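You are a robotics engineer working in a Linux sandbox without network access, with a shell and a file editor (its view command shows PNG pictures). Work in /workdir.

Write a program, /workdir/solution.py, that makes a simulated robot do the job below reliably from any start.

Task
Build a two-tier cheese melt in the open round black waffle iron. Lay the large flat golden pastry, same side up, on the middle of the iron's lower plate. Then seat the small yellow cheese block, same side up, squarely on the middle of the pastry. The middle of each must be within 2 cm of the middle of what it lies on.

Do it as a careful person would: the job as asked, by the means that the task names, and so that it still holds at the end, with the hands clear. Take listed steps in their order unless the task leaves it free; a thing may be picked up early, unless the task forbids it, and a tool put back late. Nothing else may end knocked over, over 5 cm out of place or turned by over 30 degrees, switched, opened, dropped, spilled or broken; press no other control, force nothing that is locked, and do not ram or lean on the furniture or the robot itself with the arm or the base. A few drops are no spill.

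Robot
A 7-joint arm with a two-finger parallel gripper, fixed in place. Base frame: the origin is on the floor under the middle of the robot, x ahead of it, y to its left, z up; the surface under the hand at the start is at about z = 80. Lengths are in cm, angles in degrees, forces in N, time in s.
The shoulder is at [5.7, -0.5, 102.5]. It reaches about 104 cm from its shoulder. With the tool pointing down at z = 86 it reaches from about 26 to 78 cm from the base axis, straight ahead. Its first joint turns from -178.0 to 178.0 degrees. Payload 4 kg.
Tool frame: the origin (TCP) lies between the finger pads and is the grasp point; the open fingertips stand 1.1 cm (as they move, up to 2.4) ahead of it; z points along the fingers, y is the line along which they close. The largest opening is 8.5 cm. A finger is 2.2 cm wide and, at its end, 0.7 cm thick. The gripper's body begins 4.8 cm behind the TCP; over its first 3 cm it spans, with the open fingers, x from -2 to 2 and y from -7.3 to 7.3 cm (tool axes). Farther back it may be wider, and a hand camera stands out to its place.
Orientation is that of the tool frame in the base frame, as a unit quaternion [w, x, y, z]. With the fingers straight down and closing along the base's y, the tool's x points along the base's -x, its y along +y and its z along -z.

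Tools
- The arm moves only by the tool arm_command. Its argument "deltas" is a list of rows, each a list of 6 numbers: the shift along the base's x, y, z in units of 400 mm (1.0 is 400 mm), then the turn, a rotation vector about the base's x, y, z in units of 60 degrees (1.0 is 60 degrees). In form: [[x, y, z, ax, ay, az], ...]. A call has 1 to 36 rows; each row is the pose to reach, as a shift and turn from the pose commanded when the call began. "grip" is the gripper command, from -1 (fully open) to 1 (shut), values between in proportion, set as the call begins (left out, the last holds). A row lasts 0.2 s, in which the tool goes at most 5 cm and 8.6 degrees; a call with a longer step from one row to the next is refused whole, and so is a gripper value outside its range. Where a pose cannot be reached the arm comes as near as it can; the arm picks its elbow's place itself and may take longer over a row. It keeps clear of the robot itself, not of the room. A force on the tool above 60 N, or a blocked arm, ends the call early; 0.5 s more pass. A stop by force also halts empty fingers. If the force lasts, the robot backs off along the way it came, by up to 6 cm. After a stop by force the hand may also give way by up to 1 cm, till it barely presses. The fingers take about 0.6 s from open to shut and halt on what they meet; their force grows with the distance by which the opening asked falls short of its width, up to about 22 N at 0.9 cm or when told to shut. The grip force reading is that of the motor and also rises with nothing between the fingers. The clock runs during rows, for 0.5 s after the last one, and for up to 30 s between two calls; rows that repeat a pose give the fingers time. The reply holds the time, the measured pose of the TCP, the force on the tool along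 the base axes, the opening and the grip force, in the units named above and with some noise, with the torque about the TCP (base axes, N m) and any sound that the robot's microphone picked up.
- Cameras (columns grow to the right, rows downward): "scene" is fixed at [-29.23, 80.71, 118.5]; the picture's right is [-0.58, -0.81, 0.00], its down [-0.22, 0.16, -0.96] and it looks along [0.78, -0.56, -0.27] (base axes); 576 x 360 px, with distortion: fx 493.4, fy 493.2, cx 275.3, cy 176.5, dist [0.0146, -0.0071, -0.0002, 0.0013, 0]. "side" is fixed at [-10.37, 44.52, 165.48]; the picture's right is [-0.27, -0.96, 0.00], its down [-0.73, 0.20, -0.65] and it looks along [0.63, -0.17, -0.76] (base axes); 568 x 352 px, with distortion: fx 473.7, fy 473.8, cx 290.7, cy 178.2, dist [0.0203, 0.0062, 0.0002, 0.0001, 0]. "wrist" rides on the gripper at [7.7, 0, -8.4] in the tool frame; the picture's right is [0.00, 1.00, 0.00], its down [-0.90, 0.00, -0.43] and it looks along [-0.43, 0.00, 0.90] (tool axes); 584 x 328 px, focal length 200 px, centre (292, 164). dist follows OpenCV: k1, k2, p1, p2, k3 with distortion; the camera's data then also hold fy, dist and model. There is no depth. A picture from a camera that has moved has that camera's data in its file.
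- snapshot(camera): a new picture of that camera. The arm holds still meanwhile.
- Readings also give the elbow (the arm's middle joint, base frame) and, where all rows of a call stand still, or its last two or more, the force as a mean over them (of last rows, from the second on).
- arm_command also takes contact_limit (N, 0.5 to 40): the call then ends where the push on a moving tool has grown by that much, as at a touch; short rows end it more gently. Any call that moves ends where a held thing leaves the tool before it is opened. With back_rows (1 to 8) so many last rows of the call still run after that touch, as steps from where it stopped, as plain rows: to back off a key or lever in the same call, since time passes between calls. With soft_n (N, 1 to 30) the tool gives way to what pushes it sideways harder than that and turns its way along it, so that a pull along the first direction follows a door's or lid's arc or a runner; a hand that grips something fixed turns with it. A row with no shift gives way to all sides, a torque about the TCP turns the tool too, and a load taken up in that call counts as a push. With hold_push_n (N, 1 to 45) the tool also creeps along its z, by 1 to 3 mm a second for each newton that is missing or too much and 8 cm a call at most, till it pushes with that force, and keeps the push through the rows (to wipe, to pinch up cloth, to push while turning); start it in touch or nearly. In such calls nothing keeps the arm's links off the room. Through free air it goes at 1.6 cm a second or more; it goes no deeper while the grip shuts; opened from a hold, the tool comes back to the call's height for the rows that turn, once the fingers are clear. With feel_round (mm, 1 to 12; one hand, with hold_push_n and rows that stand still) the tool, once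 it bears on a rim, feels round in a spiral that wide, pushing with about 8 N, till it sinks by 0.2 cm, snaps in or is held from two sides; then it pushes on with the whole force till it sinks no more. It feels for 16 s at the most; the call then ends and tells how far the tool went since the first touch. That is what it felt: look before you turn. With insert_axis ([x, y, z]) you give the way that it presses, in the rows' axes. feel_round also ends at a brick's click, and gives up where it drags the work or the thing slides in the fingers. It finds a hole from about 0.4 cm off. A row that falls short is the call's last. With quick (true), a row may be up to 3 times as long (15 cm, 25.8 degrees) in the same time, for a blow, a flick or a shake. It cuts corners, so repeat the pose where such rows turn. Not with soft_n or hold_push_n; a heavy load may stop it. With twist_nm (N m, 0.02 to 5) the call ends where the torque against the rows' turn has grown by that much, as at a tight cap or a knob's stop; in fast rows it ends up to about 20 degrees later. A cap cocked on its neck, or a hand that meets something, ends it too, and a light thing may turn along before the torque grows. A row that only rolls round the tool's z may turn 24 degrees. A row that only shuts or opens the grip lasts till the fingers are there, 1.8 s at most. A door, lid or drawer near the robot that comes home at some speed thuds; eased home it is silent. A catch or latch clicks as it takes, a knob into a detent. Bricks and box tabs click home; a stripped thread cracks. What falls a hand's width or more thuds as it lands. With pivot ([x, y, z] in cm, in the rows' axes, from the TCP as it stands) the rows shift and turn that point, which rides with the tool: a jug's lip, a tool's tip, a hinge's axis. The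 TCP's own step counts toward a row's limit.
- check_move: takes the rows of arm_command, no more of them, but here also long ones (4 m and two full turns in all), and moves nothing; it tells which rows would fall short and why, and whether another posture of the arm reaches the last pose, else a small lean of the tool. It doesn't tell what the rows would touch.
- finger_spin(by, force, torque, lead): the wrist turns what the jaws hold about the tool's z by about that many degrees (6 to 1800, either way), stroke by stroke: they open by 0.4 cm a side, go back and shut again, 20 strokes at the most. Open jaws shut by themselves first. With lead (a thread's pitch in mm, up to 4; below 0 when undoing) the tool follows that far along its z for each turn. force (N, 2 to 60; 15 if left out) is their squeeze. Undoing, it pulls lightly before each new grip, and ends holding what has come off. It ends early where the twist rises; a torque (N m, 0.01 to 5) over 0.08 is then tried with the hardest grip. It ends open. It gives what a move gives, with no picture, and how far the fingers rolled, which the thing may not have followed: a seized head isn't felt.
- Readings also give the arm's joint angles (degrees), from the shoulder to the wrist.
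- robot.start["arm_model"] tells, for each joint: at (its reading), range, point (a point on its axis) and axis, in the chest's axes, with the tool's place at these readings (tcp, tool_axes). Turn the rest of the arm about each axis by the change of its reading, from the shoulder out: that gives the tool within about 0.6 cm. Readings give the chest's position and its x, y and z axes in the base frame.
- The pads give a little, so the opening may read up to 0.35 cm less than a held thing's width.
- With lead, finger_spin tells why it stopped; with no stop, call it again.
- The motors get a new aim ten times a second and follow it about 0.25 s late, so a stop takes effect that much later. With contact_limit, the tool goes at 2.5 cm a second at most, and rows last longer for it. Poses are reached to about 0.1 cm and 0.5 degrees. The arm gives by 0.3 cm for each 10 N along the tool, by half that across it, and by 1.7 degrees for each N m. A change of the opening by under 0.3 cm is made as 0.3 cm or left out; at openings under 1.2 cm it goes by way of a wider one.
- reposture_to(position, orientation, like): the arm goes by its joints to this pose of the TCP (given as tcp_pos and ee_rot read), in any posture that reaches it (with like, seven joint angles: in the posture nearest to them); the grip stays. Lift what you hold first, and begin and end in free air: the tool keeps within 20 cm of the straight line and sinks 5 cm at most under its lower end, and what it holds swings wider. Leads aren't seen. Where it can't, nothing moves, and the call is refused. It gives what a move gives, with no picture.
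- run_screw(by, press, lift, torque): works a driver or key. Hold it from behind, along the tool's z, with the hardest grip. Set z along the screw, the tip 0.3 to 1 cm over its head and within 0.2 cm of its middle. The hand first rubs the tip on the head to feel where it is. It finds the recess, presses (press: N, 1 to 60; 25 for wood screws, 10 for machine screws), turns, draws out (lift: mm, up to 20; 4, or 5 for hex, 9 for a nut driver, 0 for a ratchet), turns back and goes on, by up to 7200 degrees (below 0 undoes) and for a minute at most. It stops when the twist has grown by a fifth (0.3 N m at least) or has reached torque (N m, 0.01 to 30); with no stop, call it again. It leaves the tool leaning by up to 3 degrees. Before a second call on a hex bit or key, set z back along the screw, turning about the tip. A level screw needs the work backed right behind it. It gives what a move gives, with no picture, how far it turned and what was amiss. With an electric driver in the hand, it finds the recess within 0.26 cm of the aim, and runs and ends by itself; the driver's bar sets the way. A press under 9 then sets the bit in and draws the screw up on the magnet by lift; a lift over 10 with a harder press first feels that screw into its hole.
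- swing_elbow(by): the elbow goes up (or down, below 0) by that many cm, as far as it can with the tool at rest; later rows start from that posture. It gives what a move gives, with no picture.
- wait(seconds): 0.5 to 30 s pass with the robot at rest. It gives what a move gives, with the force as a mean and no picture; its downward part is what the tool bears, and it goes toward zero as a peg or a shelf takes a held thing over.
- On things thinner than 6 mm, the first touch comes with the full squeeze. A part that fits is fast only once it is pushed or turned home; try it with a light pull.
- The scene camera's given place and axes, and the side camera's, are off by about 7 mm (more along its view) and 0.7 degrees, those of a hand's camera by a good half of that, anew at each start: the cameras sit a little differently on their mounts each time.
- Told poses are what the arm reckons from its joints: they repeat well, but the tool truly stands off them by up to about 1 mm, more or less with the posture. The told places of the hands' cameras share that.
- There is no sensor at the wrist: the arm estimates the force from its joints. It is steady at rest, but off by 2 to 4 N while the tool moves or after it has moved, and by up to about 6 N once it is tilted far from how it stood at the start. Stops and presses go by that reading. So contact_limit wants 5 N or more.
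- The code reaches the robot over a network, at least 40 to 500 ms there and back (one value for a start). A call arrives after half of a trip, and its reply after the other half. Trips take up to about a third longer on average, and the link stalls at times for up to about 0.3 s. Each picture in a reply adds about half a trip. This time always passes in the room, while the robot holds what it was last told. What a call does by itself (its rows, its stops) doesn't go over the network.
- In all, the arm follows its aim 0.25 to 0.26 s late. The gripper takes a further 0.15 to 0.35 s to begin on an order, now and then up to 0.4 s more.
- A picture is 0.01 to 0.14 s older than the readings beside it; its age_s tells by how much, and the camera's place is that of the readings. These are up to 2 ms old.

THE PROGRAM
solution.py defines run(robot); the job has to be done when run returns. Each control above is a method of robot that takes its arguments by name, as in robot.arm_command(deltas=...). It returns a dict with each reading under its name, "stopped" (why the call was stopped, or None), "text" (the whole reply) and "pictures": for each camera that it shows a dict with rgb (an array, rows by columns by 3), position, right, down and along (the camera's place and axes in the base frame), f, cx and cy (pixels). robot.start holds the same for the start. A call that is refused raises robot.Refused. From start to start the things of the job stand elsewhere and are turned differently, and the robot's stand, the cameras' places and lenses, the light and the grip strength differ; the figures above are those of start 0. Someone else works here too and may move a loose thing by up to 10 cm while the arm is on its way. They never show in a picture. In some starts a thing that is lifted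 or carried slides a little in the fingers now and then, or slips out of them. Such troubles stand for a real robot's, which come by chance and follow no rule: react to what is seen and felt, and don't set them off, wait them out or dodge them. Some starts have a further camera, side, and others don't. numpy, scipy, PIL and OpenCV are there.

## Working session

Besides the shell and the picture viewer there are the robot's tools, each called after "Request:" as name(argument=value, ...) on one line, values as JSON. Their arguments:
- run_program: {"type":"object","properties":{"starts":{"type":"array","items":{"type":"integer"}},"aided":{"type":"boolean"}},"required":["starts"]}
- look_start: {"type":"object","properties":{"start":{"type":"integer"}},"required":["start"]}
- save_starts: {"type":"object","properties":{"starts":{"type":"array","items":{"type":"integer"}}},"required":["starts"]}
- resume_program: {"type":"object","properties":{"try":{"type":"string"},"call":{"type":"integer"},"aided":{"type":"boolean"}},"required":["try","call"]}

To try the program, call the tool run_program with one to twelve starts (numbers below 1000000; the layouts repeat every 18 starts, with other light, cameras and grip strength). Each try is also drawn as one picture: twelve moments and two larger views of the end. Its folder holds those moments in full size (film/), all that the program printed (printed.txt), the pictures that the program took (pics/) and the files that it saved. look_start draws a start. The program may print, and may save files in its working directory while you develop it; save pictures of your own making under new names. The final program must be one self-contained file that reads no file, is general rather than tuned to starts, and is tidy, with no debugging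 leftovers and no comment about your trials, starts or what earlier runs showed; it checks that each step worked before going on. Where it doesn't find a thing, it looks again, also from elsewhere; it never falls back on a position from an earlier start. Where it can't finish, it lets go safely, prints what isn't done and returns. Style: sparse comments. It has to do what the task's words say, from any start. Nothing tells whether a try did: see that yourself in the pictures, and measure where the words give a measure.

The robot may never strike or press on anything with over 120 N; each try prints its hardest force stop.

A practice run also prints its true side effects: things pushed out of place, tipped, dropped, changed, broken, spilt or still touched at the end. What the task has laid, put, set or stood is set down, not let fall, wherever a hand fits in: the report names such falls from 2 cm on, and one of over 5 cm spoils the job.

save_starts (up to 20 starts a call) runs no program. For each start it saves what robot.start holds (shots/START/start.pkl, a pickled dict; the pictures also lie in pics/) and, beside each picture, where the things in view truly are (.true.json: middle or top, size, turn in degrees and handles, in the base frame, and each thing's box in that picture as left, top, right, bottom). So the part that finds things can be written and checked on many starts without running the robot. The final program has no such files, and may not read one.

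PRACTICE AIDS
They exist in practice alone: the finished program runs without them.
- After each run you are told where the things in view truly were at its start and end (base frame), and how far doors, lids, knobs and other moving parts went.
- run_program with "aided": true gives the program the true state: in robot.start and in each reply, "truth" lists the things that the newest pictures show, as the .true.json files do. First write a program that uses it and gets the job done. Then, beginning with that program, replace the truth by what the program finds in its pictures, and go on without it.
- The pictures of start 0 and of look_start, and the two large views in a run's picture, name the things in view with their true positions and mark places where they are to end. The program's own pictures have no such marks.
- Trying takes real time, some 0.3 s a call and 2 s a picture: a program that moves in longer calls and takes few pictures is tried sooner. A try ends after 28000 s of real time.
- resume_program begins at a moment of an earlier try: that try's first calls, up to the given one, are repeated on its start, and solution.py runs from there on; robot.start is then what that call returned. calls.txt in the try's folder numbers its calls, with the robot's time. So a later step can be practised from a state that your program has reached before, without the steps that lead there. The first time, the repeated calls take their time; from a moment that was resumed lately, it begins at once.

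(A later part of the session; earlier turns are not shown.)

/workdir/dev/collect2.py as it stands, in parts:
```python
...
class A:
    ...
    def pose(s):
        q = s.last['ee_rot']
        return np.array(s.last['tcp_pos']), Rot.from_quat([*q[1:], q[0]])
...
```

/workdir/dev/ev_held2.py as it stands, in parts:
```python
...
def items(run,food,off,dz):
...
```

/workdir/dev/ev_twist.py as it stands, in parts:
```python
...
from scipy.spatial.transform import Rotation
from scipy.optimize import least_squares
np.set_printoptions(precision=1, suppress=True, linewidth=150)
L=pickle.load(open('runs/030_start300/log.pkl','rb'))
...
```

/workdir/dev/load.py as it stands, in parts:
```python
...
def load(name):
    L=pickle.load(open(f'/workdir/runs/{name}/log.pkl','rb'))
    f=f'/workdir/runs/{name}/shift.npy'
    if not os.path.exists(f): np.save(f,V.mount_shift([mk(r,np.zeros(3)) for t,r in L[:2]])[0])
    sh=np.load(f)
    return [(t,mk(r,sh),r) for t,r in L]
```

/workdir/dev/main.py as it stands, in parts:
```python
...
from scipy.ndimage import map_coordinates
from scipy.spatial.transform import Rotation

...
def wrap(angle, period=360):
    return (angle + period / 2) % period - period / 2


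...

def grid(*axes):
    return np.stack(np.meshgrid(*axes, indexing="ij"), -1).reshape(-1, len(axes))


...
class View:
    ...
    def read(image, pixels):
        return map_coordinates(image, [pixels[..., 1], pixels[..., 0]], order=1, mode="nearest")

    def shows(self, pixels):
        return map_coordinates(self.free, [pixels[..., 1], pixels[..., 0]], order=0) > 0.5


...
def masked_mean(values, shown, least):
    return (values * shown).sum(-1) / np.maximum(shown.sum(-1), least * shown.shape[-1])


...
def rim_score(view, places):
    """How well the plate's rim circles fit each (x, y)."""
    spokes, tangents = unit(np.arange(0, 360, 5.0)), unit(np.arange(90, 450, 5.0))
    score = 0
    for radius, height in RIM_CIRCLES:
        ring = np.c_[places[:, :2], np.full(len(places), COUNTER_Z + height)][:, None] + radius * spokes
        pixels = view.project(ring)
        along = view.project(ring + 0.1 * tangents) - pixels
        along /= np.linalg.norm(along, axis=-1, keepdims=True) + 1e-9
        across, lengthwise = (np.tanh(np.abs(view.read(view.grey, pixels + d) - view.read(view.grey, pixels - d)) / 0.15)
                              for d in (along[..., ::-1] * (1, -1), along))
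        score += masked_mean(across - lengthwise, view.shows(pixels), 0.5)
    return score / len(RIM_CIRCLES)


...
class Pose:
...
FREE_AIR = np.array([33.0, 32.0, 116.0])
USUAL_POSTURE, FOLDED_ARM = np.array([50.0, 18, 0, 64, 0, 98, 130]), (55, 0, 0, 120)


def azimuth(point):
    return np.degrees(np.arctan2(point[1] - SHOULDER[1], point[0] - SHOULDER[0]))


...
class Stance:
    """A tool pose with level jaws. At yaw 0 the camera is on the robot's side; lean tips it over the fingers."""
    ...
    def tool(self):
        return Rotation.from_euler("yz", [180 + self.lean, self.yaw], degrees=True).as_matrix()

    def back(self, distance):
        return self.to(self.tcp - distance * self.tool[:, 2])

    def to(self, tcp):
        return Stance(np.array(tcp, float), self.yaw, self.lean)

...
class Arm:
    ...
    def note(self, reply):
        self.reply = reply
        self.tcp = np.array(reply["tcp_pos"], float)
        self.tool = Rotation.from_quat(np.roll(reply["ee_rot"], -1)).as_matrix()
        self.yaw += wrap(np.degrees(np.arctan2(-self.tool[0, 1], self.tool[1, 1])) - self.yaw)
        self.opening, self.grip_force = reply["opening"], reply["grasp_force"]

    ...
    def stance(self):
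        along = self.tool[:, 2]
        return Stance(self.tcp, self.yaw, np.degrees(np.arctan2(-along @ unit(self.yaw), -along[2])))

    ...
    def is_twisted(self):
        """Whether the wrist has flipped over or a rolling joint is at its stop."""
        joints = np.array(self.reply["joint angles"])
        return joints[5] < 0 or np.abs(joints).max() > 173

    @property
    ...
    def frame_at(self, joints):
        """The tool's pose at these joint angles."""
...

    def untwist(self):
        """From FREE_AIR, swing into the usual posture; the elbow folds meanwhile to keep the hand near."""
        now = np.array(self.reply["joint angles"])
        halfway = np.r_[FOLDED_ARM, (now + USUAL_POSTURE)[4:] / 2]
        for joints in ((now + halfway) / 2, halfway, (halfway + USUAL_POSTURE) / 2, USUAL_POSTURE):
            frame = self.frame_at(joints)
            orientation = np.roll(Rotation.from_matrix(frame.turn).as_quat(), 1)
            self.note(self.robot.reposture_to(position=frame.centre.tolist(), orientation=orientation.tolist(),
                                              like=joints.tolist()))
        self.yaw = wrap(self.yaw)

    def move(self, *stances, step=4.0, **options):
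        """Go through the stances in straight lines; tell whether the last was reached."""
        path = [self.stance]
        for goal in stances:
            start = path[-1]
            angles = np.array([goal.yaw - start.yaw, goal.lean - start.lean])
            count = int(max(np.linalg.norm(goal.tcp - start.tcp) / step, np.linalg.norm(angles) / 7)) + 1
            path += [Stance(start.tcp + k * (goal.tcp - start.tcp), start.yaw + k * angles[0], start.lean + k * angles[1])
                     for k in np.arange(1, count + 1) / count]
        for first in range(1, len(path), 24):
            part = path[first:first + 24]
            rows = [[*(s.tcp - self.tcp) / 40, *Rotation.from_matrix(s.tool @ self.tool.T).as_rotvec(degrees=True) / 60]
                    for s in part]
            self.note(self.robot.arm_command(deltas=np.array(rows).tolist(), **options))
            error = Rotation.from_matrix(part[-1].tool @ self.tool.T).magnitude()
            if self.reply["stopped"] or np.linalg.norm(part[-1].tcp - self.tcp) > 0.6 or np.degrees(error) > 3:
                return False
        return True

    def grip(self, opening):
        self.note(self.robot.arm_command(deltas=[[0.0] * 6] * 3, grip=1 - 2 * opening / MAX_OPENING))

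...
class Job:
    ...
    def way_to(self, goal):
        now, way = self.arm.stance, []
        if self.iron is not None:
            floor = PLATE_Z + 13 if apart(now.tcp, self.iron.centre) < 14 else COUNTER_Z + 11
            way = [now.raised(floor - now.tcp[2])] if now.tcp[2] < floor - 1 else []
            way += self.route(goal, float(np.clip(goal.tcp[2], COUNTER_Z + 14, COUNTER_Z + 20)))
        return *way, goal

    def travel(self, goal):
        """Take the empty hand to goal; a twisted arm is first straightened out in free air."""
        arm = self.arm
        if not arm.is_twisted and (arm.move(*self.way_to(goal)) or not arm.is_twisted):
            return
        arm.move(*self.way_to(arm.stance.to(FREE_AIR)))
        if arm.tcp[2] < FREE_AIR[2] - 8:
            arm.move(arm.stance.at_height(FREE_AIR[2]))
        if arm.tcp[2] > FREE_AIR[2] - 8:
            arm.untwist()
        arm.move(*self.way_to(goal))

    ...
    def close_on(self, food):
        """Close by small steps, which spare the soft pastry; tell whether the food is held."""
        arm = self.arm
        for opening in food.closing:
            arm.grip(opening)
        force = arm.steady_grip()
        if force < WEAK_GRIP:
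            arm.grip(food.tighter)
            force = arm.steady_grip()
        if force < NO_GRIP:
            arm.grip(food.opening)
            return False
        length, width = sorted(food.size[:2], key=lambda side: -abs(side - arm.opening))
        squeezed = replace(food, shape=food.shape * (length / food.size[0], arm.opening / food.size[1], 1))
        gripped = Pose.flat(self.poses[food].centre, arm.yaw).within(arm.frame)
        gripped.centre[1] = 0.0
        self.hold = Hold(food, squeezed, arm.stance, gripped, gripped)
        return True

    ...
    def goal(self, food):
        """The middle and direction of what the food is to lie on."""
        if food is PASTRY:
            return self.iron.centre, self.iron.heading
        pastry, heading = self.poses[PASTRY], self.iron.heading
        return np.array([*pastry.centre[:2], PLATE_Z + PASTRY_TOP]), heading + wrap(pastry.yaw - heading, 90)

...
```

View /workdir/runs/034_start322/film.png

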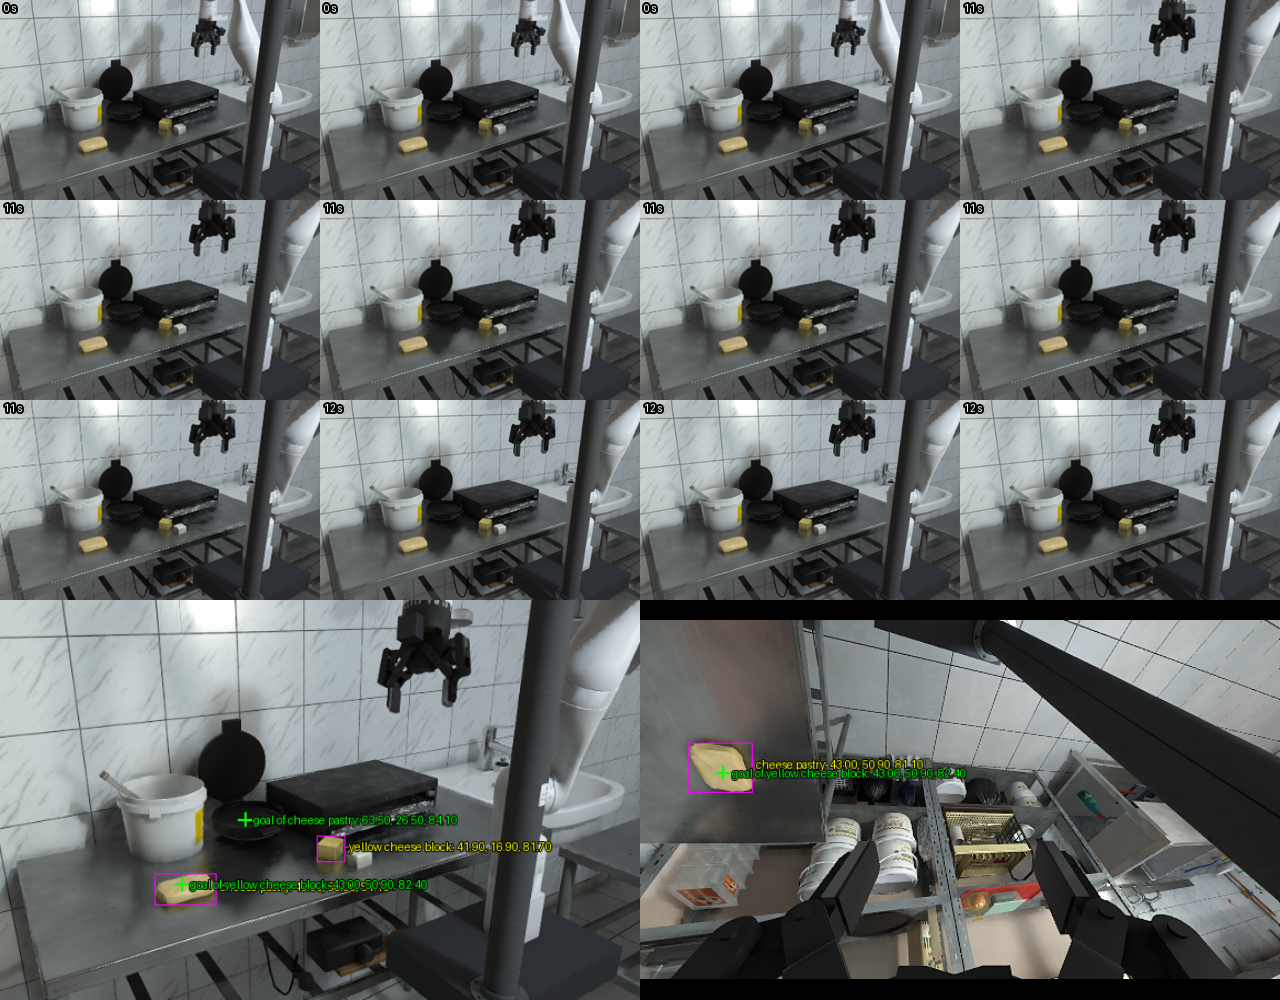

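```bash
cd /workdir; python3 - <<'EOF'
p='dev/main.py'; s=open(p).read()
old=s[s.index('    def untwist(self):'):s.index('    def move(self, *stances')]
new='''    def posture_near(self, joints, point):
        """These joint angles, with shoulder and elbow changed just enough to bring the TCP to the point."""
        def misses(change):
            return np.r_[self.frame_at(joints + np.pad(change, (0, 3))).centre - point, 0.15 * change]

        return joints + np.pad(least_squares(misses, np.zeros(4)).x, (0, 3))

    def untwist(self):
        """Swing by the joints into the usual posture, in short legs that lead the hand straight to FREE_AIR."""
        for legs in (4, 3, 2, 1):
            now = np.array(self.reply["joint angles"])
            joints = self.posture_near(now + (USUAL_POSTURE - now) / legs, self.tcp + (FREE_AIR - self.tcp) / legs)
            frame = self.frame_at(joints)
            orientation = np.roll(Rotation.from_matrix(frame.turn).as_quat(), 1)
            self.note(self.robot.reposture_to(position=frame.centre.tolist(), orientation=orientation.tolist(),
                                              like=joints.tolist()))
        self.yaw = wrap(self.yaw)

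'''
s=s.replace(old,new)
s=s.replace('''USUAL_POSTURE, FOLDED_ARM = np.array([50.0, 18, 0, 64, 0, 98, 130]), (55, 0, 0, 120)
''','''USUAL_POSTURE = np.array([50.0, 15.0, 0.0, 68.0, 0.0, 97.0, 130.0])
''')
s=s.replace('''from scipy.spatial''','''from scipy.optimize import least_squares
from scipy.spatial''')
open(p,'w').write(s)
EOF
cat > dev/ev_twist2.py <<'EOF'
import sys,pickle,glob,time,numpy as np
sys.path.insert(0,'/workdir/dev')
import main as M
from scipy.spatial.transform import Rotation
np.set_printoptions(precision=0, suppress=True, linewidth=170)
class R:
    def __init__(s,start): s.start=start; s.log=[]
    def state(s,q):
        f=s.arm.frame_at(np.array(q,float)); s.q=np.array(q,float)
        return {**s.start,'tcp_pos':f.centre,'ee_rot':np.roll(Rotation.from_matrix(f.turn).as_quat(),1),'joint angles':list(q)}
    def reposture_to(s,position,orientation,like):
        ks=np.linspace(0,1,15); P=np.array([s.arm.frame_at(s.q+k*(np.array(like)-s.q)).centre for k in ks])
        line=P[0]+ks[:,None]*(P[-1]-P[0])
        s.log.append((np.linalg.norm(P-line,axis=1).max(),min(P[0,2],P[-1,2])-P[:,2].min(),P,like))
        return s.state(like)
def go(name,start,q=None,show=True):
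    r=R(start); a=r.arm=M.Arm(r); a.note(r.state(q if q is not None else start['joint angles'])); q0=r.q; p0=a.tcp
    t=time.time(); a.untwist()
    P=np.vstack([l[2] for l in r.log]); Q=np.array([l[3] for l in r.log])
    if show: print(name,q0,p0,'dev',round(max(l[0] for l in r.log),1),'sink',round(max(l[1] for l in r.log),1),P.min(0),P.max(0),'j4',Q[:,3],'j2',Q[:,1],'end',Q[-1],a.tcp)
    return r.log
S={f:pickle.load(open(f,'rb')) for f in sorted(glob.glob('shots/*/start.pkl'))}
print('ee',np.abs(np.array([s['ee_rot'] for s in S.values()])).min(0)*100, 'j2',np.sort([s['joint angles'][1] for s in S.values()])[:12],'j7',np.sort([s['joint angles'][6] for s in S.values()])[:8])
for n in (205,238,252,35,0,1): go(n,S[f'shots/{n}/start.pkl'])
st=S['shots/1/start.pkl']
for q in ([48.3,3.9,-35.3,99.7,-130.4,-76.8,84.7],[9.5,58.7,-130.4,85.8,-120.9,-117,175],[10.6,45.2,-105,67.1,-130.1,-116.3,52.4],[48.7,14.7,-1.3,68.4,.3,96.9,175],[57.2,14.5,10.7,68.7,-2.7,96.9,-175],[67.4,15,25.3,69.1,173.6,-97.2,-73.6],[46.1,13.9,36,89.1,129,-97.2,-68.1],[-112,-18,-160,70,-5,97,-175],[175,-25,120,70,20,97,110]):
    go('q',st,q)
EOF
python3 dev/ev_twist2.py
```

```text
ee [  0.   0. 100.   0.] j2 [-31. -28. -21.   1.   2.   2.   3.   3.   4.   4.   4.   4.] j7 [-142. -141.   69.   81.   81.   81.   84.   84.]
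205 [-113.  -28.  -72.   90.  -26.   98. -142.] [ 38.  -0. 112.] dev 2.1 sink 0.1 [ 33.  -0. 112.] [ 38.  32. 118.] j4 [89. 84. 77. 68.] j2 [-22.   5.  10.  15.] end [ 50.  15.   0.  68.   0.  97. 130.] [ 33.  32. 116.]
238 [  51.   32.   95.   81.  -32.  100. -141.] [ 46.  -2. 112.] dev 0.6 sink 0.2 [ 33.  -2. 112.] [ 46.  32. 116.] j4 [81. 79. 75. 68.] j2 [19. 13. 12. 15.] end [ 50.  15.   0.  68.   0.  97. 130.] [ 33.  32. 116.]
252 [133. -31.  92.  80.  31.  98. 143.] [ 46.   5. 113.] dev 5.4 sink 0.1 [ 33.   5. 113.] [ 46.  32. 121.] j4 [81. 80. 75. 68.] j2 [-34.  11.  11.  15.] end [ 50.  15.   0.  68.   0.  97. 130.] [ 33.  32. 116.]
35 [120. -21.  76.  90.  20.  95. 136.] [ 36.  10. 114.] dev 1.5 sink 0.1 [ 33.  10. 114.] [ 36.  32. 116.] j4 [87. 82. 75. 68.] j2 [ 2.  7. 10. 15.] end [ 50.  15.   0.  68.   0.  97. 130.] [ 33.  32. 116.]
0 [-29.  32. -71.  86.  30.  84. 138.] [ 48.  10. 104.] dev 0.3 sink 0.0 [ 33.  10. 104.] [ 48.  32. 116.] j4 [83. 79. 74. 68.] j2 [23. 18. 15. 15.] end [ 50.  15.   0.  68.   0.  97. 130.] [ 33.  32. 116.]
1 [ 83.  13. -28.  90.   6.  79.  69.] [ -4.  37. 107.] dev 0.3 sink 0.0 [ -4.  32. 107.] [ 33.  37. 116.] j4 [90. 86. 79. 68.] j2 [ 9.  8. 10. 15.] end [ 50.  15.   0.  68.   0.  97. 130.] [ 33.  32. 116.]
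q [  48.    4.  -35.  100. -130.  -77.   85.] [ 33.  32. 116.] dev 3.6 sink 1.0 [ 32.  32. 115.] [ 36.  37. 118.] j4 [129. 130. 105.  68.] j2 [-12. -16.  -6.  15.] end [ 50.  15.   0.  68.   0.  97. 130.] [ 33.  32. 116.]
q [  10.   59. -130.   86. -121. -117.  175.] [ 29.  32. 113.] dev 4.1 sink 0.0 [ 29.  32. 113.] [ 33.  39. 116.] j4 [129. 134. 110.  68.] j2 [  6. -16.  -9.  15.] end [ 50.  15.   0.  68.   0.  97. 130.] [ 33.  32. 116.]
q [  11.   45. -105.   67. -130. -116.   52.] [ 33.  32. 116.] dev 4.2 sink 0.6 [ 32.  32. 115.] [ 37.  39. 117.] j4 [121. 131. 110.  68.] j2 [  4. -15.  -9.  15.] end [ 50.  15.   0.  68.   0.  97. 130.] [ 33.  32. 116.]
q [ 49.  15.  -1.  68.   0.  97. 175.] [ 33.  32. 116.] dev 0.0 sink 0.0 [ 33.  32. 116.] [ 33.  32. 116.] j4 [68. 68. 68. 68.] j2 [15. 15. 15. 15.] end [ 50.  15.   0.  68.   0.  97. 130.] [ 33.  32. 116.]
q [  57.   14.   11.   69.   -3.   97. -175.] [ 33.  32. 116.] dev 0.0 sink 0.0 [ 33.  32. 116.] [ 33.  32. 116.] j4 [69. 69. 68. 68.] j2 [15. 15. 15. 15.] end [ 50.  15.   0.  68.   0.  97. 130.] [ 33.  32. 116.]
q [ 67.  15.  25.  69. 174. -97. -74.] [ 33.  32. 116.] dev 4.9 sink 1.4 [ 32.  31. 115.] [ 39.  38. 119.] j4 [114. 131. 111.  68.] j2 [ -8. -16.  -7.  15.] end [ 50.  15.   0.  68.   0.  97. 130.] [ 33.  32. 116.]
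q [ 46.  14.  36.  89. 129. -97. -68.] [ 33.  32. 116.] dev 3.9 sink 1.0 [ 33.  31. 115.] [ 38.  36. 118.] j4 [129. 132. 108.  68.] j2 [ -8. -16.  -8.  15.] end [ 50.  15.   0.  68.   0.  97. 130.] [ 33.  32. 116.]
q [-112.  -18. -160.   70.   -5.   97. -175.] [ 28.  35. 113.] dev 10.2 sink 0.5 [ 26.  28. 113.] [ 33.  35. 126.] j4 [69. 70. 70. 68.] j2 [-25. -36.  18.  15.] end [ 50.  15.   0.  68.   0.  97. 130.] [ 33.  32. 116.]
q [175. -25. 120.  70.  20.  97. 110.] [ 42.  25. 114.] dev 8.9 sink 0.2 [ 32.  23. 114.] [ 42.  32. 125.] j4 [71. 73. 72. 68.] j2 [-33. -38.  14.  15.] end [ 50.  15.   0.  68.   0.  97. 130.] [ 33.  32. 116.]
```

```bash
cd /workdir; python3 - <<'EOF'
p='dev/main.py'; s=open(p).read()
def rep(a,b):
    global s
    assert s.count(a)==1,(a,s.count(a))
    s=s.replace(a,b)
rep('point, 0.15 * change]','point, 0.25 * change]')
rep('''        """Whether the wrist has flipped over or a rolling joint is at its stop."""
        joints = np.array(self.reply["joint angles"])
        return joints[5] < 0 or np.abs(joints).max() > 173
''','''        """Whether shoulder or wrist has flipped over, the hand is wound a turn too far, or a joint is at its stop."""
        joints = np.array(self.reply["joint angles"])
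        wound = abs(joints[6] - (180 + self.yaw - azimuth(self.tcp))) > 220
        return joints[1] < -10 or joints[5] < 0 or wound or np.abs(joints).max() > 173
''')
rep('''            self.note(self.robot.reposture_to(position=frame.centre.tolist(), orientation=orientation.tolist(),
                                              like=joints.tolist()))
        self.yaw = wrap(self.yaw)
''','''            try:
                self.note(self.robot.reposture_to(position=frame.centre.tolist(), orientation=orientation.tolist(),
                                                  like=joints.tolist()))
            except self.robot.Refused as reason:
                print(f"Going on in an awkward posture: {reason}.")
                return
        self.yaw = wrap(self.yaw)
''')
rep('''        arm.move(*self.way_to(arm.stance.to(FREE_AIR)))
''','''        if self.iron is not None:
            arm.move(*self.way_to(arm.stance.to(FREE_AIR)))
''')
rep('''        length, width = sorted(food.size[:2], key=lambda side: -abs(side - arm.opening))
''','''        length = max(food.size[:2], key=lambda side: abs(side - arm.opening))
''')
rep('''        across, lengthwise = (np.tanh(np.abs(view.read(view.grey, pixels + d) - view.read(view.grey, pixels - d)) / 0.15)
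                              for d in (along[..., ::-1] * (1, -1), along))
        score += masked_mean(across - lengthwise, view.shows(pixels), 0.5)
''','''        across, lengthwise = (np.abs(view.read(view.grey, pixels + d) - view.read(view.grey, pixels - d))
                              for d in (along[..., ::-1] * (1, -1), along))
        score += masked_mean(np.tanh(across / 0.15) - np.tanh(lengthwise / 0.15), view.shows(pixels), 0.5)
''')
rep('''            angles = np.array([goal.yaw - start.yaw, goal.lean - start.lean])
            count = int(max(np.linalg.norm(goal.tcp - start.tcp) / step, np.linalg.norm(angles) / 7)) + 1
            path += [Stance(start.tcp + k * (goal.tcp - start.tcp), start.yaw + k * angles[0], start.lean + k * angles[1])
''','''            shift, turn, tip = goal.tcp - start.tcp, goal.yaw - start.yaw, goal.lean - start.lean
            count = int(max(np.linalg.norm(shift) / step, np.hypot(turn, tip) / 7)) + 1
            path += [Stance(start.tcp + k * shift, start.yaw + k * turn, start.lean + k * tip)
''')
open(p,'w').write(s)
EOF
python3 dev/ev_twist2.py | cut -c1-190; cat dev/main.py dev/wrap.py > solution.py
```

```text
ee [  0.   0. 100.   0.] j2 [-31. -28. -21.   1.   2.   2.   3.   3.   4.   4.   4.   4.] j7 [-142. -141.   69.   81.   81.   81.   84.   84.]
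205 [-113.  -28.  -72.   90.  -26.   98. -142.] [ 38.  -0. 112.] dev 1.0 sink 0.0 [ 33.  -0. 112.] [ 38.  32. 118.] j4 [90. 84. 77. 68.] j2 [-16.   0.   8.  15.] end [ 50.  15.   0.  68.   0
238 [  51.   32.   95.   81.  -32.  100. -141.] [ 46.  -2. 112.] dev 0.5 sink 0.3 [ 33.  -2. 112.] [ 46.  32. 116.] j4 [81. 78. 74. 68.] j2 [21. 15. 13. 15.] end [ 50.  15.   0.  68.   0.  9
252 [133. -31.  92.  80.  31.  98. 143.] [ 46.   5. 113.] dev 2.6 sink 0.0 [ 33.   5. 113.] [ 46.  32. 120.] j4 [83. 82. 76. 68.] j2 [-28.  -0.   8.  15.] end [ 50.  15.   0.  68.   0.  97. 
35 [120. -21.  76.  90.  20.  95. 136.] [ 36.  10. 114.] dev 1.0 sink 0.0 [ 33.  10. 114.] [ 36.  32. 117.] j4 [88. 82. 76. 68.] j2 [-4.  4.  9. 15.] end [ 50.  15.   0.  68.   0.  97. 130.]
0 [-29.  32. -71.  86.  30.  84. 138.] [ 48.  10. 104.] dev 0.3 sink 0.0 [ 33.  10. 104.] [ 48.  32. 116.] j4 [82. 79. 74. 68.] j2 [24. 19. 16. 15.] end [ 50.  15.   0.  68.   0.  97. 130.] 
1 [ 83.  13. -28.  90.   6.  79.  69.] [ -4.  37. 107.] dev 0.3 sink 0.0 [ -4.  32. 107.] [ 33.  37. 116.] j4 [89. 85. 78. 68.] j2 [10.  9. 11. 15.] end [ 50.  15.   0.  68.   0.  97. 130.] 
q [  48.    4.  -35.  100. -130.  -77.   85.] [ 33.  32. 116.] dev 3.5 sink 1.1 [ 32.  32. 115.] [ 37.  39. 118.] j4 [126. 126. 102.  68.] j2 [ -8. -11.  -3.  15.] end [ 50.  15.   0.  68.  
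q [  10.   59. -130.   86. -121. -117.  175.] [ 29.  32. 113.] dev 4.0 sink 0.0 [ 29.  32. 112.] [ 36.  44. 116.] j4 [121. 126. 105.  68.] j2 [21. -2. -1. 15.] end [ 50.  15.   0.  68.   0. 
q [  11.   45. -105.   67. -130. -116.   52.] [ 33.  32. 116.] dev 4.2 sink 0.7 [ 33.  32. 115.] [ 39.  43. 117.] j4 [114. 124. 105.  68.] j2 [12. -5. -2. 15.] end [ 50.  15.   0.  68.   0. 
q [ 49.  15.  -1.  68.   0.  97. 175.] [ 33.  32. 116.] dev 0.0 sink 0.0 [ 33.  32. 116.] [ 33.  32. 116.] j4 [68. 68. 68. 68.] j2 [15. 15. 15. 15.] end [ 50.  15.   0.  68.   0.  97. 130.] 
q [  57.   14.   11.   69.   -3.   97. -175.] [ 33.  32. 116.] dev 0.0 sink 0.0 [ 33.  32. 116.] [ 33.  32. 116.] j4 [69. 68. 68. 68.] j2 [15. 15. 15. 15.] end [ 50.  15.   0.  68.   0.  97.
q [ 67.  15.  25.  69. 174. -97. -74.] [ 33.  32. 116.] dev 4.9 sink 1.6 [ 32.  31. 114.] [ 41.  41. 119.] j4 [109. 126. 106.  68.] j2 [-3. -9. -3. 15.] end [ 50.  15.   0.  68.   0.  97. 13
q [ 46.  14.  36.  89. 129. -97. -68.] [ 33.  32. 116.] dev 3.9 sink 1.2 [ 33.  32. 115.] [ 41.  38. 118.] j4 [124. 127. 104.  68.] j2 [ -4. -10.  -4.  15.] end [ 50.  15.   0.  68.   0.  97
q [-112.  -18. -160.   70.   -5.   97. -175.] [ 28.  35. 113.] dev 5.2 sink 0.2 [ 25.  27. 113.] [ 33.  35. 124.] j4 [70. 74. 73. 68.] j2 [-22. -23.  10.  15.] end [ 50.  15.   0.  68.   0. 
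q [175. -25. 120.  70.  20.  97. 110.] [ 42.  25. 114.] dev 4.1 sink 0.0 [ 32.  22. 114.] [ 42.  32. 123.] j4 [73. 77. 73. 68.] j2 [-29.   4.  10.  15.] end [ 50.  15.   0.  68.   0.  97. 13
```

Request:
run_program(starts=[322,238,252,35])

```text
start 322: the program ran to its end; ended at 12 s after 8 calls; force stops 0; side effects: none; picture: runs/035_start322/film.png
truly, at the start (base frame, cm): cheese pastry middle [43.0, 50.9, 81.1], turned -90.0 degrees; waffle iron plate top [63.5, 26.5, 84.1], turned -90.0 degrees; yellow cheese block middle [41.9, 16.9, 81.7], turned -56.0 degrees; white cheese piece middle [35.0, 14.0, 81.5], turned -90.0 degrees; party grill middle [61.5, -4.0, 84.6], turned -86.0 degrees; grill tray middle [57.2, -4.1, 82.2], slid to 0.0 (shut 0.0, open 19.0)
truly, at the end (base frame, cm): cheese pastry middle [43.0, 50.9, 81.1], turned -90.0 degrees; waffle iron plate top [63.5, 26.5, 84.1], turned -90.0 degrees; yellow cheese block middle [41.9, 16.9, 81.7], turned -56.0 degrees; white cheese piece middle [35.0, 14.0, 81.5], turned -90.0 degrees; waffle iron lid middle [72.9, 26.5, 95.5], turned to 84.0 degrees (shut 0.0, open 84.0); waffle iron middle [62.9, 26.5, 83.0], turned -90.0 degrees; olive tongs arm middle [64.7, 48.5, 88.8], turned to -0.0 degrees (shut 0.0, open 7.0); olive tongs middle [66.6, 50.4, 90.7], turned -85.0 degrees; olives pail middle [66.0, 46.8, 87.5], turned -28.0 degrees
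truly, parts that move: grill tray slides from 0 (shut) to 190 (open) mm: 0 at the start, 0 to 0 on the way, 0 at the end; waffle iron lid turns from 0 (shut) to 84 (open) degrees: 84 at the start, 84 to 84 on the way, 84 at the end; olive tongs arm turns from 0 (shut) to 7 (open) degrees: -0 at the start, -0 to -0 on the way, -0 at the end
Going on in an awkward posture: it found no way there; nothing moved.
Going on in an awkward posture: it found no way there; nothing moved.
Stopped: row 1 steps farther than a row can; nothing moved.
The pastry is NOT in place.
The cheese block is NOT in place.

start 238: the program ran to its end; ended at 113 s after 81 calls; force stops 0; side effects: none; picture: runs/035_start238/film.png
truly, at the start (base frame, cm): cheese pastry middle [46.5, 38.7, 81.1], turned -90.0 degrees; waffle iron plate top [68.5, 21.5, 84.1], turned -90.0 degrees; yellow cheese block middle [37.7, 16.4, 81.7], turned -179.0 degrees; white cheese piece middle [40.0, 9.0, 81.5], turned -90.0 degrees; party grill middle [66.5, -9.0, 84.6], turned -86.0 degrees; grill tray middle [62.2, -9.1, 82.2], slid to 0.0 (shut 0.0, open 19.0); waffle iron lid middle [77.9, 21.5, 95.5], turned to 84.0 degrees (shut 0.0, open 84.0); waffle iron middle [67.9, 21.5, 83.0], turned -90.0 degrees
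truly, at the end (base frame, cm): cheese pastry middle [68.8, 21.5, 85.2], turned 0.0 degrees; waffle iron plate top [68.5, 21.5, 84.1], turned -90.0 degrees; yellow cheese block middle [68.6, 21.5, 87.9], turned -89.0 degrees; waffle iron lid middle [77.9, 21.5, 95.5], turned to 84.0 degrees (shut 0.0, open 84.0); waffle iron middle [67.9, 21.5, 83.0], turned -90.0 degrees; olive tongs arm middle [69.7, 43.5, 88.8], turned to -0.0 degrees (shut 0.0, open 7.0); white cheese piece middle [40.0, 9.0, 81.5], turned -90.0 degrees; olives pail middle [71.0, 41.8, 87.5], turned -28.0 degrees; olive tongs middle [71.6, 45.4, 90.7], turned -85.0 degrees; party grill middle [66.5, -9.0, 84.6], turned -86.0 degrees; grill tray middle [62.2, -9.1, 82.2], slid to 0.0 (shut 0.0, open 19.0)
truly, parts that move: grill tray slides from 0 (shut) to 190 (open) mm: 0 at the start, 0 to 0 on the way, 0 at the end; waffle iron lid turns from 0 (shut) to 84 (open) degrees: 84 at the start, 84 to 84 on the way, 84 at the end; olive tongs arm turns from 0 (shut) to 7 (open) degrees: -0 at the start, -0 to -0 on the way, -0 at the end
The pastry is in place.
The cheese block is in place.

start 252: the program ran to its end; ended at 106 s after 80 calls; force stops 0; side effects: none; picture: runs/035_start252/film.png
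truly, at the start (base frame, cm): cheese pastry middle [42.9, 62.6, 81.1], turned -90.0 degrees; waffle iron plate top [58.5, 26.5, 84.1], turned -90.0 degrees; yellow cheese block middle [34.9, 22.7, 81.7], turned -2.0 degrees; party grill middle [56.5, -4.0, 84.6], turned -86.0 degrees; grill tray middle [52.2, -4.1, 82.2], slid to 0.0 (shut 0.0, open 19.0); waffle iron lid middle [67.9, 26.5, 95.5], turned to 84.0 degrees (shut 0.0, open 84.0); white cheese piece middle [30.0, 14.0, 81.5], turned -90.0 degrees; waffle iron middle [57.9, 26.5, 83.0], turned -90.0 degrees
truly, at the end (base frame, cm): cheese pastry middle [58.6, 26.4, 85.2], turned -180.0 degrees; waffle iron plate top [58.5, 26.5, 84.1], turned -90.0 degrees; yellow cheese block middle [58.5, 26.6, 87.9], turned 0.0 degrees; waffle iron lid middle [67.9, 26.5, 95.5], turned to 84.0 degrees (shut 0.0, open 84.0); waffle iron middle [57.9, 26.5, 83.0], turned -90.0 degrees; olive tongs arm middle [59.7, 48.5, 88.8], turned to -0.0 degrees (shut 0.0, open 7.0); olives pail middle [61.0, 46.8, 87.5], turned -28.0 degrees; white cheese piece middle [30.0, 14.0, 81.5], turned -90.0 degrees; olive tongs middle [61.6, 50.4, 90.7], turned -85.0 degrees; party grill middle [56.5, -4.0, 84.6], turned -86.0 degrees; grill tray middle [52.2, -4.1, 82.2], slid to 0.0 (shut 0.0, open 19.0)
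truly, parts that move: grill tray slides from 0 (shut) to 190 (open) mm: 0 at the start, 0 to 0 on the way, 0 at the end; waffle iron lid turns from 0 (shut) to 84 (open) degrees: 84 at the start, 84 to 84 on the way, 84 at the end; olive tongs arm turns from 0 (shut) to 7 (open) degrees: -0 at the start, -0 to -0 on the way, -0 at the end
The pastry is in place.
The cheese block is in place.

start 35: the program ran to its end; ended at 104 s after 77 calls; force stops 0; side effects: none; picture: runs/035_start35/film.png
truly, at the start (base frame, cm): cheese pastry middle [37.9, 76.4, 81.1], turned -90.0 degrees; waffle iron plate top [63.5, 31.5, 84.1], turned -90.0 degrees; yellow cheese block middle [42.8, 37.6, 81.7], turned -147.0 degrees; white cheese piece middle [35.0, 19.0, 81.5], turned -90.0 degrees; party grill middle [61.5, 1.0, 84.6], turned -86.0 degrees; grill tray middle [57.2, 0.9, 82.2], slid to 0.0 (shut 0.0, open 19.0)
truly, at the end (base frame, cm): cheese pastry middle [63.5, 31.5, 85.2], turned 180.0 degrees; waffle iron plate top [63.5, 31.5, 84.1], turned -90.0 degrees; yellow cheese block middle [63.4, 31.5, 87.9], turned 180.0 degrees; waffle iron lid middle [72.9, 31.5, 95.5], turned to 84.0 degrees (shut 0.0, open 84.0); waffle iron middle [62.9, 31.5, 83.0], turned -90.0 degrees; olive tongs arm middle [64.7, 53.5, 88.8], turned to -0.0 degrees (shut 0.0, open 7.0); olives pail middle [66.0, 51.8, 87.5], turned -28.0 degrees; white cheese piece middle [35.0, 19.0, 81.5], turned -90.0 degrees; olive tongs middle [66.6, 55.4, 90.7], turned -85.0 degrees; party grill middle [61.5, 1.0, 84.6], turned -86.0 degrees; grill tray middle [57.2, 0.9, 82.2], slid to 0.0 (shut 0.0, open 19.0)
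truly, parts that move: grill tray slides from 0 (shut) to 190 (open) mm: 0 at the start, 0 to 0 on the way, 0 at the end; waffle iron lid turns from 0 (shut) to 84 (open) degrees: 84 at the start, 84 to 84 on the way, 84 at the end; olive tongs arm turns from 0 (shut) to 7 (open) degrees: -0 at the start, -0 to -0 on the way, -0 at the end; pail handle turns from 0 (shut) to 234 (open) degrees: -0 at the start, -0 to -0 on the way, -0 at the end
The pastry is in place.
The cheese block is in place.
```

```bash
cd /workdir; cat runs/035_start322/log.txt; for s in 238 252 35; do echo; head -7 runs/035_start$s/log.txt; done; python3 - <<'EOF'
import pickle,numpy as np
L=pickle.load(open('runs/035_start322/log.pkl','rb'))
for t,r in L: print(t,r['tcp_pos'],r['ee_rot'],r['joint angles'],r['elbow']); print(r['text'][:900])
import json
print({k:(v['position'] if 'position' in v else None) for k,v in L[0][1]['pictures'].items()})
EOF
```

```text
travel 2.7 [33.87, 28.3, 115.25] F [0.4, -0.3, 0.9] o 8.51 0.0 j7 -175.5  REACH
  pic 1 overviews
    mount_shift (array([0.  , 0.18, 0.22]), np.float32(0.9487641))
find_iron 6.0 [47.18, 26.34, 112.96] F [0.2, -1.2, 1.1] o 8.51 0.1 j7 -173.7  
untwist 10.6 [40.73, 27.65, 115.7] F [0.5, -0.9, 1.1] o 8.51 0.1 j7 -98.2  
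grip 12.1 [40.75, 27.64, 115.69] F [0.6, -0.6, 1.1] o 8.51 0.2 j7 -98.3  

untwist 4.1 [43.69, 6.27, 112.3] F [-1.3, 0.1, 0.5] o 8.51 0.0 j7 -74.8  
untwist 8.3 [40.59, 14.98, 113.26] F [-0.1, -1.0, 0.1] o 8.51 0.0 j7 -6.8  
untwist 12.5 [37.0, 23.58, 114.59] F [-0.9, 0.3, 0.4] o 8.51 0.1 j7 61.9  
untwist 16.8 [32.98, 31.99, 116.05] F [-0.2, -0.1, 0.7] o 8.51 0.0 j7 130.6  
travel 17.6 [33.02, 35.05, 115.9] F [-1.4, 0.3, 0.0] o 8.51 0.1 j7 128.5  
  pic 1 overviews
    mount_shift (array([0.34, 0.14, 0.12]), np.float32(0.96878487))

untwist 1.5 [40.15, 9.59, 116.45] F [1.2, 0.1, -0.4] o 8.52 0.1 j7 138.6  
untwist 3.7 [34.96, 15.83, 119.16] F [1.0, 1.6, 1.5] o 8.52 0.1 j7 136.0  
untwist 5.6 [33.97, 23.98, 117.64] F [0.7, 0.8, 1.8] o 8.52 0.0 j7 132.7  
untwist 7.5 [33.05, 32.08, 115.96] F [1.0, 0.7, 0.9] o 8.52 0.0 j7 129.4  
travel 8.3 [32.92, 34.99, 116.01] F [0.5, -0.7, -0.2] o 8.52 0.1 j7 127.0  
  pic 1 overviews
    mount_shift (array([ 0.32, -0.23,  0.06]), np.float32(0.96871996))

untwist 1.5 [33.45, 14.77, 116.69] F [1.6, 0.5, 0.5] o 8.51 0.0 j7 134.0  
untwist 3.0 [33.03, 20.45, 116.76] F [1.0, 0.9, 1.0] o 8.51 0.0 j7 133.3  
untwist 4.9 [33.03, 26.29, 116.38] F [1.0, 0.5, 0.4] o 8.51 0.0 j7 131.2  
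untwist 6.7 [33.07, 32.04, 115.98] F [1.0, -0.4, 1.0] o 8.51 0.1 j7 129.5  
travel 7.4 [32.88, 35.0, 116.04] F [0.5, -0.1, 1.3] o 8.51 0.1 j7 126.6  
  pic 1 overviews
    mount_shift (array([-0.34,  0.22,  0.27]), np.float32(0.95834816))
start [37.71, -0.64, 112.75] [0.001, 0.0, 1.0, -0.001] [-114.1, -28.1, -72.0, 89.8, -26.9, 98.4, -140.0] [13.39, 19.0, 139.29]
time: 0.0
tcp_pos: [37.71, -0.64, 112.75]
ee_rot: [0.001, 0.0, 1.0, -0.001]
contact_force: [0.0, 0.0, 0.0]
moment: [0.0, 0.0, 0.0]
opening: 8.51
grasp_force: 0.1
joint angles: [-114.1, -28.1, -72.0, 89.8, -26.9, 98.4, -140.0]
elbow: [13.39, 19.0, 139.29]
chest position: [-0.0, 0.0, 102.5]
chest axes: [[1.0, -0.0002, 0.0], [0.0002, 1.0, 0.0], [0.0, 0.0, 1.0]]
overviews [33.87, 28.3, 115.25] [0.001, 0.0, 1.0, -0.001] [-91.5, -44.7, -67.9, 72.5, -47.3, 117.7, -175.5] [5.9, 29.98, 131.99]
taken
{'scene': array([-49.92,  83.04, 132.61]), 'wrist': array([ 29.99,  -0.6 , 121.18]), 'side': array([ 68.53,  73.77, 160.05])}
```

```bash
cd /workdir; python3 - <<'EOF'
import pickle,numpy as np
from PIL import Image
L=pickle.load(open('runs/035_start322/log.pkl','rb'))
P=L[0][1]['pictures']
out=Image.new('RGB',(1200,760))
for k,n in enumerate(('scene','side','wrist')):
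    out.paste(Image.fromarray(P[n]['rgb']),((k%2)*600,(k//2)*380))
out.paste(Image.open('runs/035_start322/film/'+sorted(__import__('os').listdir('runs/035_start322/film'))[-1]).resize((600,375)),(600,380))
out.save('/tmp/a.png')
EOF
```

```text
(no output)
```

View /tmp/a.png

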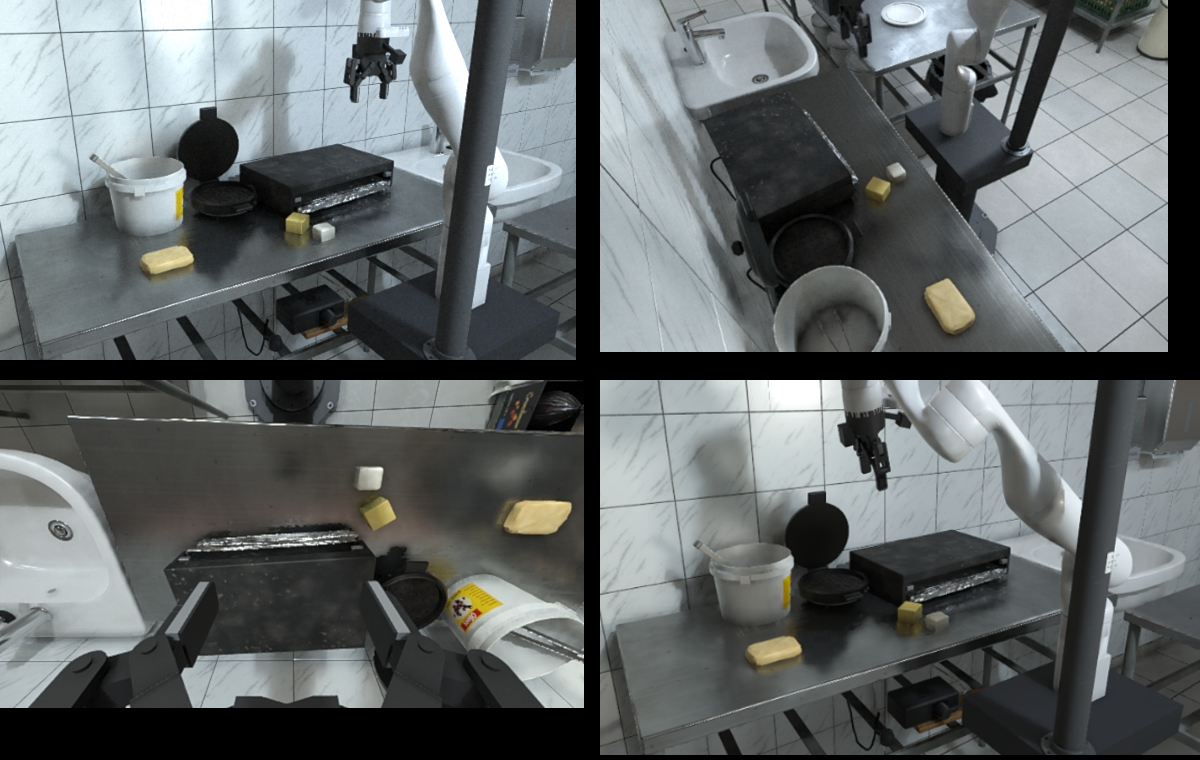

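```bash
cd /workdir; python3 - <<'EOF'
p='dev/main.py'; s=open(p).read()
def rep(a,b):
    global s
    assert s.count(a)==1,(a,s.count(a))
    s=s.replace(a,b)
old=s[s.index('    def posture_near(self'):s.index('    def untwist(self):')]
rep(old,'''    def posture_near(self, joints, point):
        """These joint angles, with shoulder and elbow changed to bring the TCP near the point without leaning back."""
        def misses(arm):
            return np.r_[self.frame_at(np.r_[arm, joints[4:]]).centre - point, 0.25 * (arm - joints[:4])]

        low, high = (-170, 2, -170, 20), (170, 110, 170, 130)
        return np.r_[least_squares(misses, np.clip(joints[:4], low, high), bounds=(low, high)).x, joints[4:]]

''')
old=s[s.index('    def move(self, *stances'):s.index('    def grip(self, opening)')]
rep(old,'''    def path_through(self, stances, step):
        """Tool poses in small steps, which first bring the jaws level."""
        start = self.stance
        skew = Rotation.from_matrix(start.tool @ self.tool.T).as_rotvec(degrees=True)
        path = [Pose(self.tcp, Rotation.from_rotvec(k * skew, degrees=True).as_matrix() @ self.tool)
                for k in shares(np.linalg.norm(skew) / 6 - 0.2)]
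        for goal in stances:
            shift, turn, tip = goal.tcp - start.tcp, goal.yaw - start.yaw, goal.lean - start.lean
            for k in shares(max(np.linalg.norm(shift) / step, np.hypot(turn, tip) / 7, 1)):
                stance = Stance(start.tcp + k * shift, start.yaw + k * turn, start.lean + k * tip)
                path.append(Pose(stance.tcp, stance.tool))
            start = goal
        return path

    def move(self, *stances, step=4.0, **options):
        """Go through the stances in straight lines; tell whether the last was reached."""
        path = self.path_through(stances, step)
        for first in range(0, len(path), 24):
            part = path[first:first + 24]
            shifts = np.array([pose.centre - self.tcp for pose in part])
            turns = Rotation.from_matrix([pose.turn @ self.tool.T for pose in part]).as_rotvec(degrees=True)
            self.note(self.robot.arm_command(deltas=np.c_[shifts / 40, turns / 60].tolist(), **options))
            error = Rotation.from_matrix(part[-1].turn @ self.tool.T).magnitude()
            if self.reply["stopped"] or np.linalg.norm(part[-1].centre - self.tcp) > 0.6 or np.degrees(error) > 3:
                return False
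        return True

''')
rep('''def grid(*axes):''','''def shares(count):
    """Even steps up to 1, at least count of them."""
    return np.linspace(0, 1, int(np.ceil(count)) + 1)[1:]


def grid(*axes):''')
open(p,'w').write(s)
EOF
python3 dev/ev_twist2.py | cut -c1-175; cat dev/main.py dev/wrap.py > solution.py
```

```text
ee [  0.   0. 100.   0.] j2 [-31. -28. -21.   1.   2.   2.   3.   3.   4.   4.   4.   4.] j7 [-142. -141.   69.   81.   81.   81.   84.   84.]
205 [-113.  -28.  -72.   90.  -26.   98. -142.] [ 38.  -0. 112.] dev 2.0 sink 0.1 [ 33.  -0. 112.] [ 38.  32. 116.] j4 [89. 83. 76. 68.] j2 [ 2.  6. 10. 15.] end [ 50.  15.   
238 [  51.   32.   95.   81.  -32.  100. -141.] [ 46.  -2. 112.] dev 0.5 sink 0.3 [ 33.  -2. 112.] [ 46.  32. 116.] j4 [81. 78. 74. 68.] j2 [21. 15. 13. 15.] end [ 50.  15.   
252 [133. -31.  92.  80.  31.  98. 143.] [ 46.   5. 113.] dev 3.0 sink 0.0 [ 33.   5. 113.] [ 46.  32. 119.] j4 [85. 81. 75. 68.] j2 [ 2.  6. 10. 15.] end [ 50.  15.   0.  68.
35 [120. -21.  76.  90.  20.  95. 136.] [ 36.  10. 114.] dev 1.5 sink 0.1 [ 33.  10. 114.] [ 36.  32. 116.] j4 [87. 82. 75. 68.] j2 [ 2.  7. 10. 15.] end [ 50.  15.   0.  68. 
0 [-29.  32. -71.  86.  30.  84. 138.] [ 48.  10. 104.] dev 0.3 sink 0.0 [ 33.  10. 104.] [ 48.  32. 116.] j4 [82. 79. 74. 68.] j2 [24. 19. 16. 15.] end [ 50.  15.   0.  68.  
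1 [ 83.  13. -28.  90.   6.  79.  69.] [ -4.  37. 107.] dev 0.3 sink 0.0 [ -4.  32. 107.] [ 33.  37. 116.] j4 [89. 85. 78. 68.] j2 [10.  9. 11. 15.] end [ 50.  15.   0.  68.  
q [  48.    4.  -35.  100. -130.  -77.   85.] [ 33.  32. 116.] dev 3.4 sink 0.1 [ 33.  32. 111.] [ 40.  43. 116.] j4 [120. 119.  99.  68.] j2 [ 2.  2.  4. 15.] end [ 50.  15. 
q [  10.   59. -130.   86. -121. -117.  175.] [ 29.  32. 113.] dev 3.9 sink 0.0 [ 29.  32. 111.] [ 36.  45. 116.] j4 [121. 124. 104.  68.] j2 [21.  2.  2. 15.] end [ 50.  15. 
q [  11.   45. -105.   67. -130. -116.   52.] [ 33.  32. 116.] dev 4.1 sink 0.2 [ 33.  32. 113.] [ 40.  45. 116.] j4 [114. 121. 102.  68.] j2 [12.  2.  2. 15.] end [ 50.  15. 
q [ 49.  15.  -1.  68.   0.  97. 175.] [ 33.  32. 116.] dev 0.0 sink 0.0 [ 33.  32. 116.] [ 33.  32. 116.] j4 [68. 68. 68. 68.] j2 [15. 15. 15. 15.] end [ 50.  15.   0.  68.  
q [  57.   14.   11.   69.   -3.   97. -175.] [ 33.  32. 116.] dev 0.0 sink 0.0 [ 33.  32. 116.] [ 33.  32. 116.] j4 [69. 68. 68. 68.] j2 [15. 15. 15. 15.] end [ 50.  15.   0.
q [ 67.  15.  25.  69. 174. -97. -74.] [ 33.  32. 116.] dev 4.8 sink 0.5 [ 33.  32. 112.] [ 44.  44. 116.] j4 [106. 120. 103.  68.] j2 [ 2.  2.  3. 15.] end [ 50.  15.   0.  6
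q [ 46.  14.  36.  89. 129. -97. -68.] [ 33.  32. 116.] dev 3.8 sink 0.2 [ 33.  32. 111.] [ 44.  42. 116.] j4 [121. 120. 101.  68.] j2 [ 2.  2.  2. 15.] end [ 50.  15.   0.  6
q [-112.  -18. -160.   70.   -5.   97. -175.] [ 28.  35. 113.] dev 1.8 sink 0.0 [ 24.  26. 113.] [ 33.  35. 122.] j4 [78. 76. 72. 68.] j2 [ 2.  9. 11. 15.] end [ 50.  15.   0.
q [175. -25. 120.  70.  20.  97. 110.] [ 42.  25. 114.] dev 3.0 sink 0.0 [ 33.  21. 114.] [ 42.  32. 121.] j4 [79. 76. 72. 68.] j2 [ 2.  8. 11. 15.] end [ 50.  15.   0.  68.  
```

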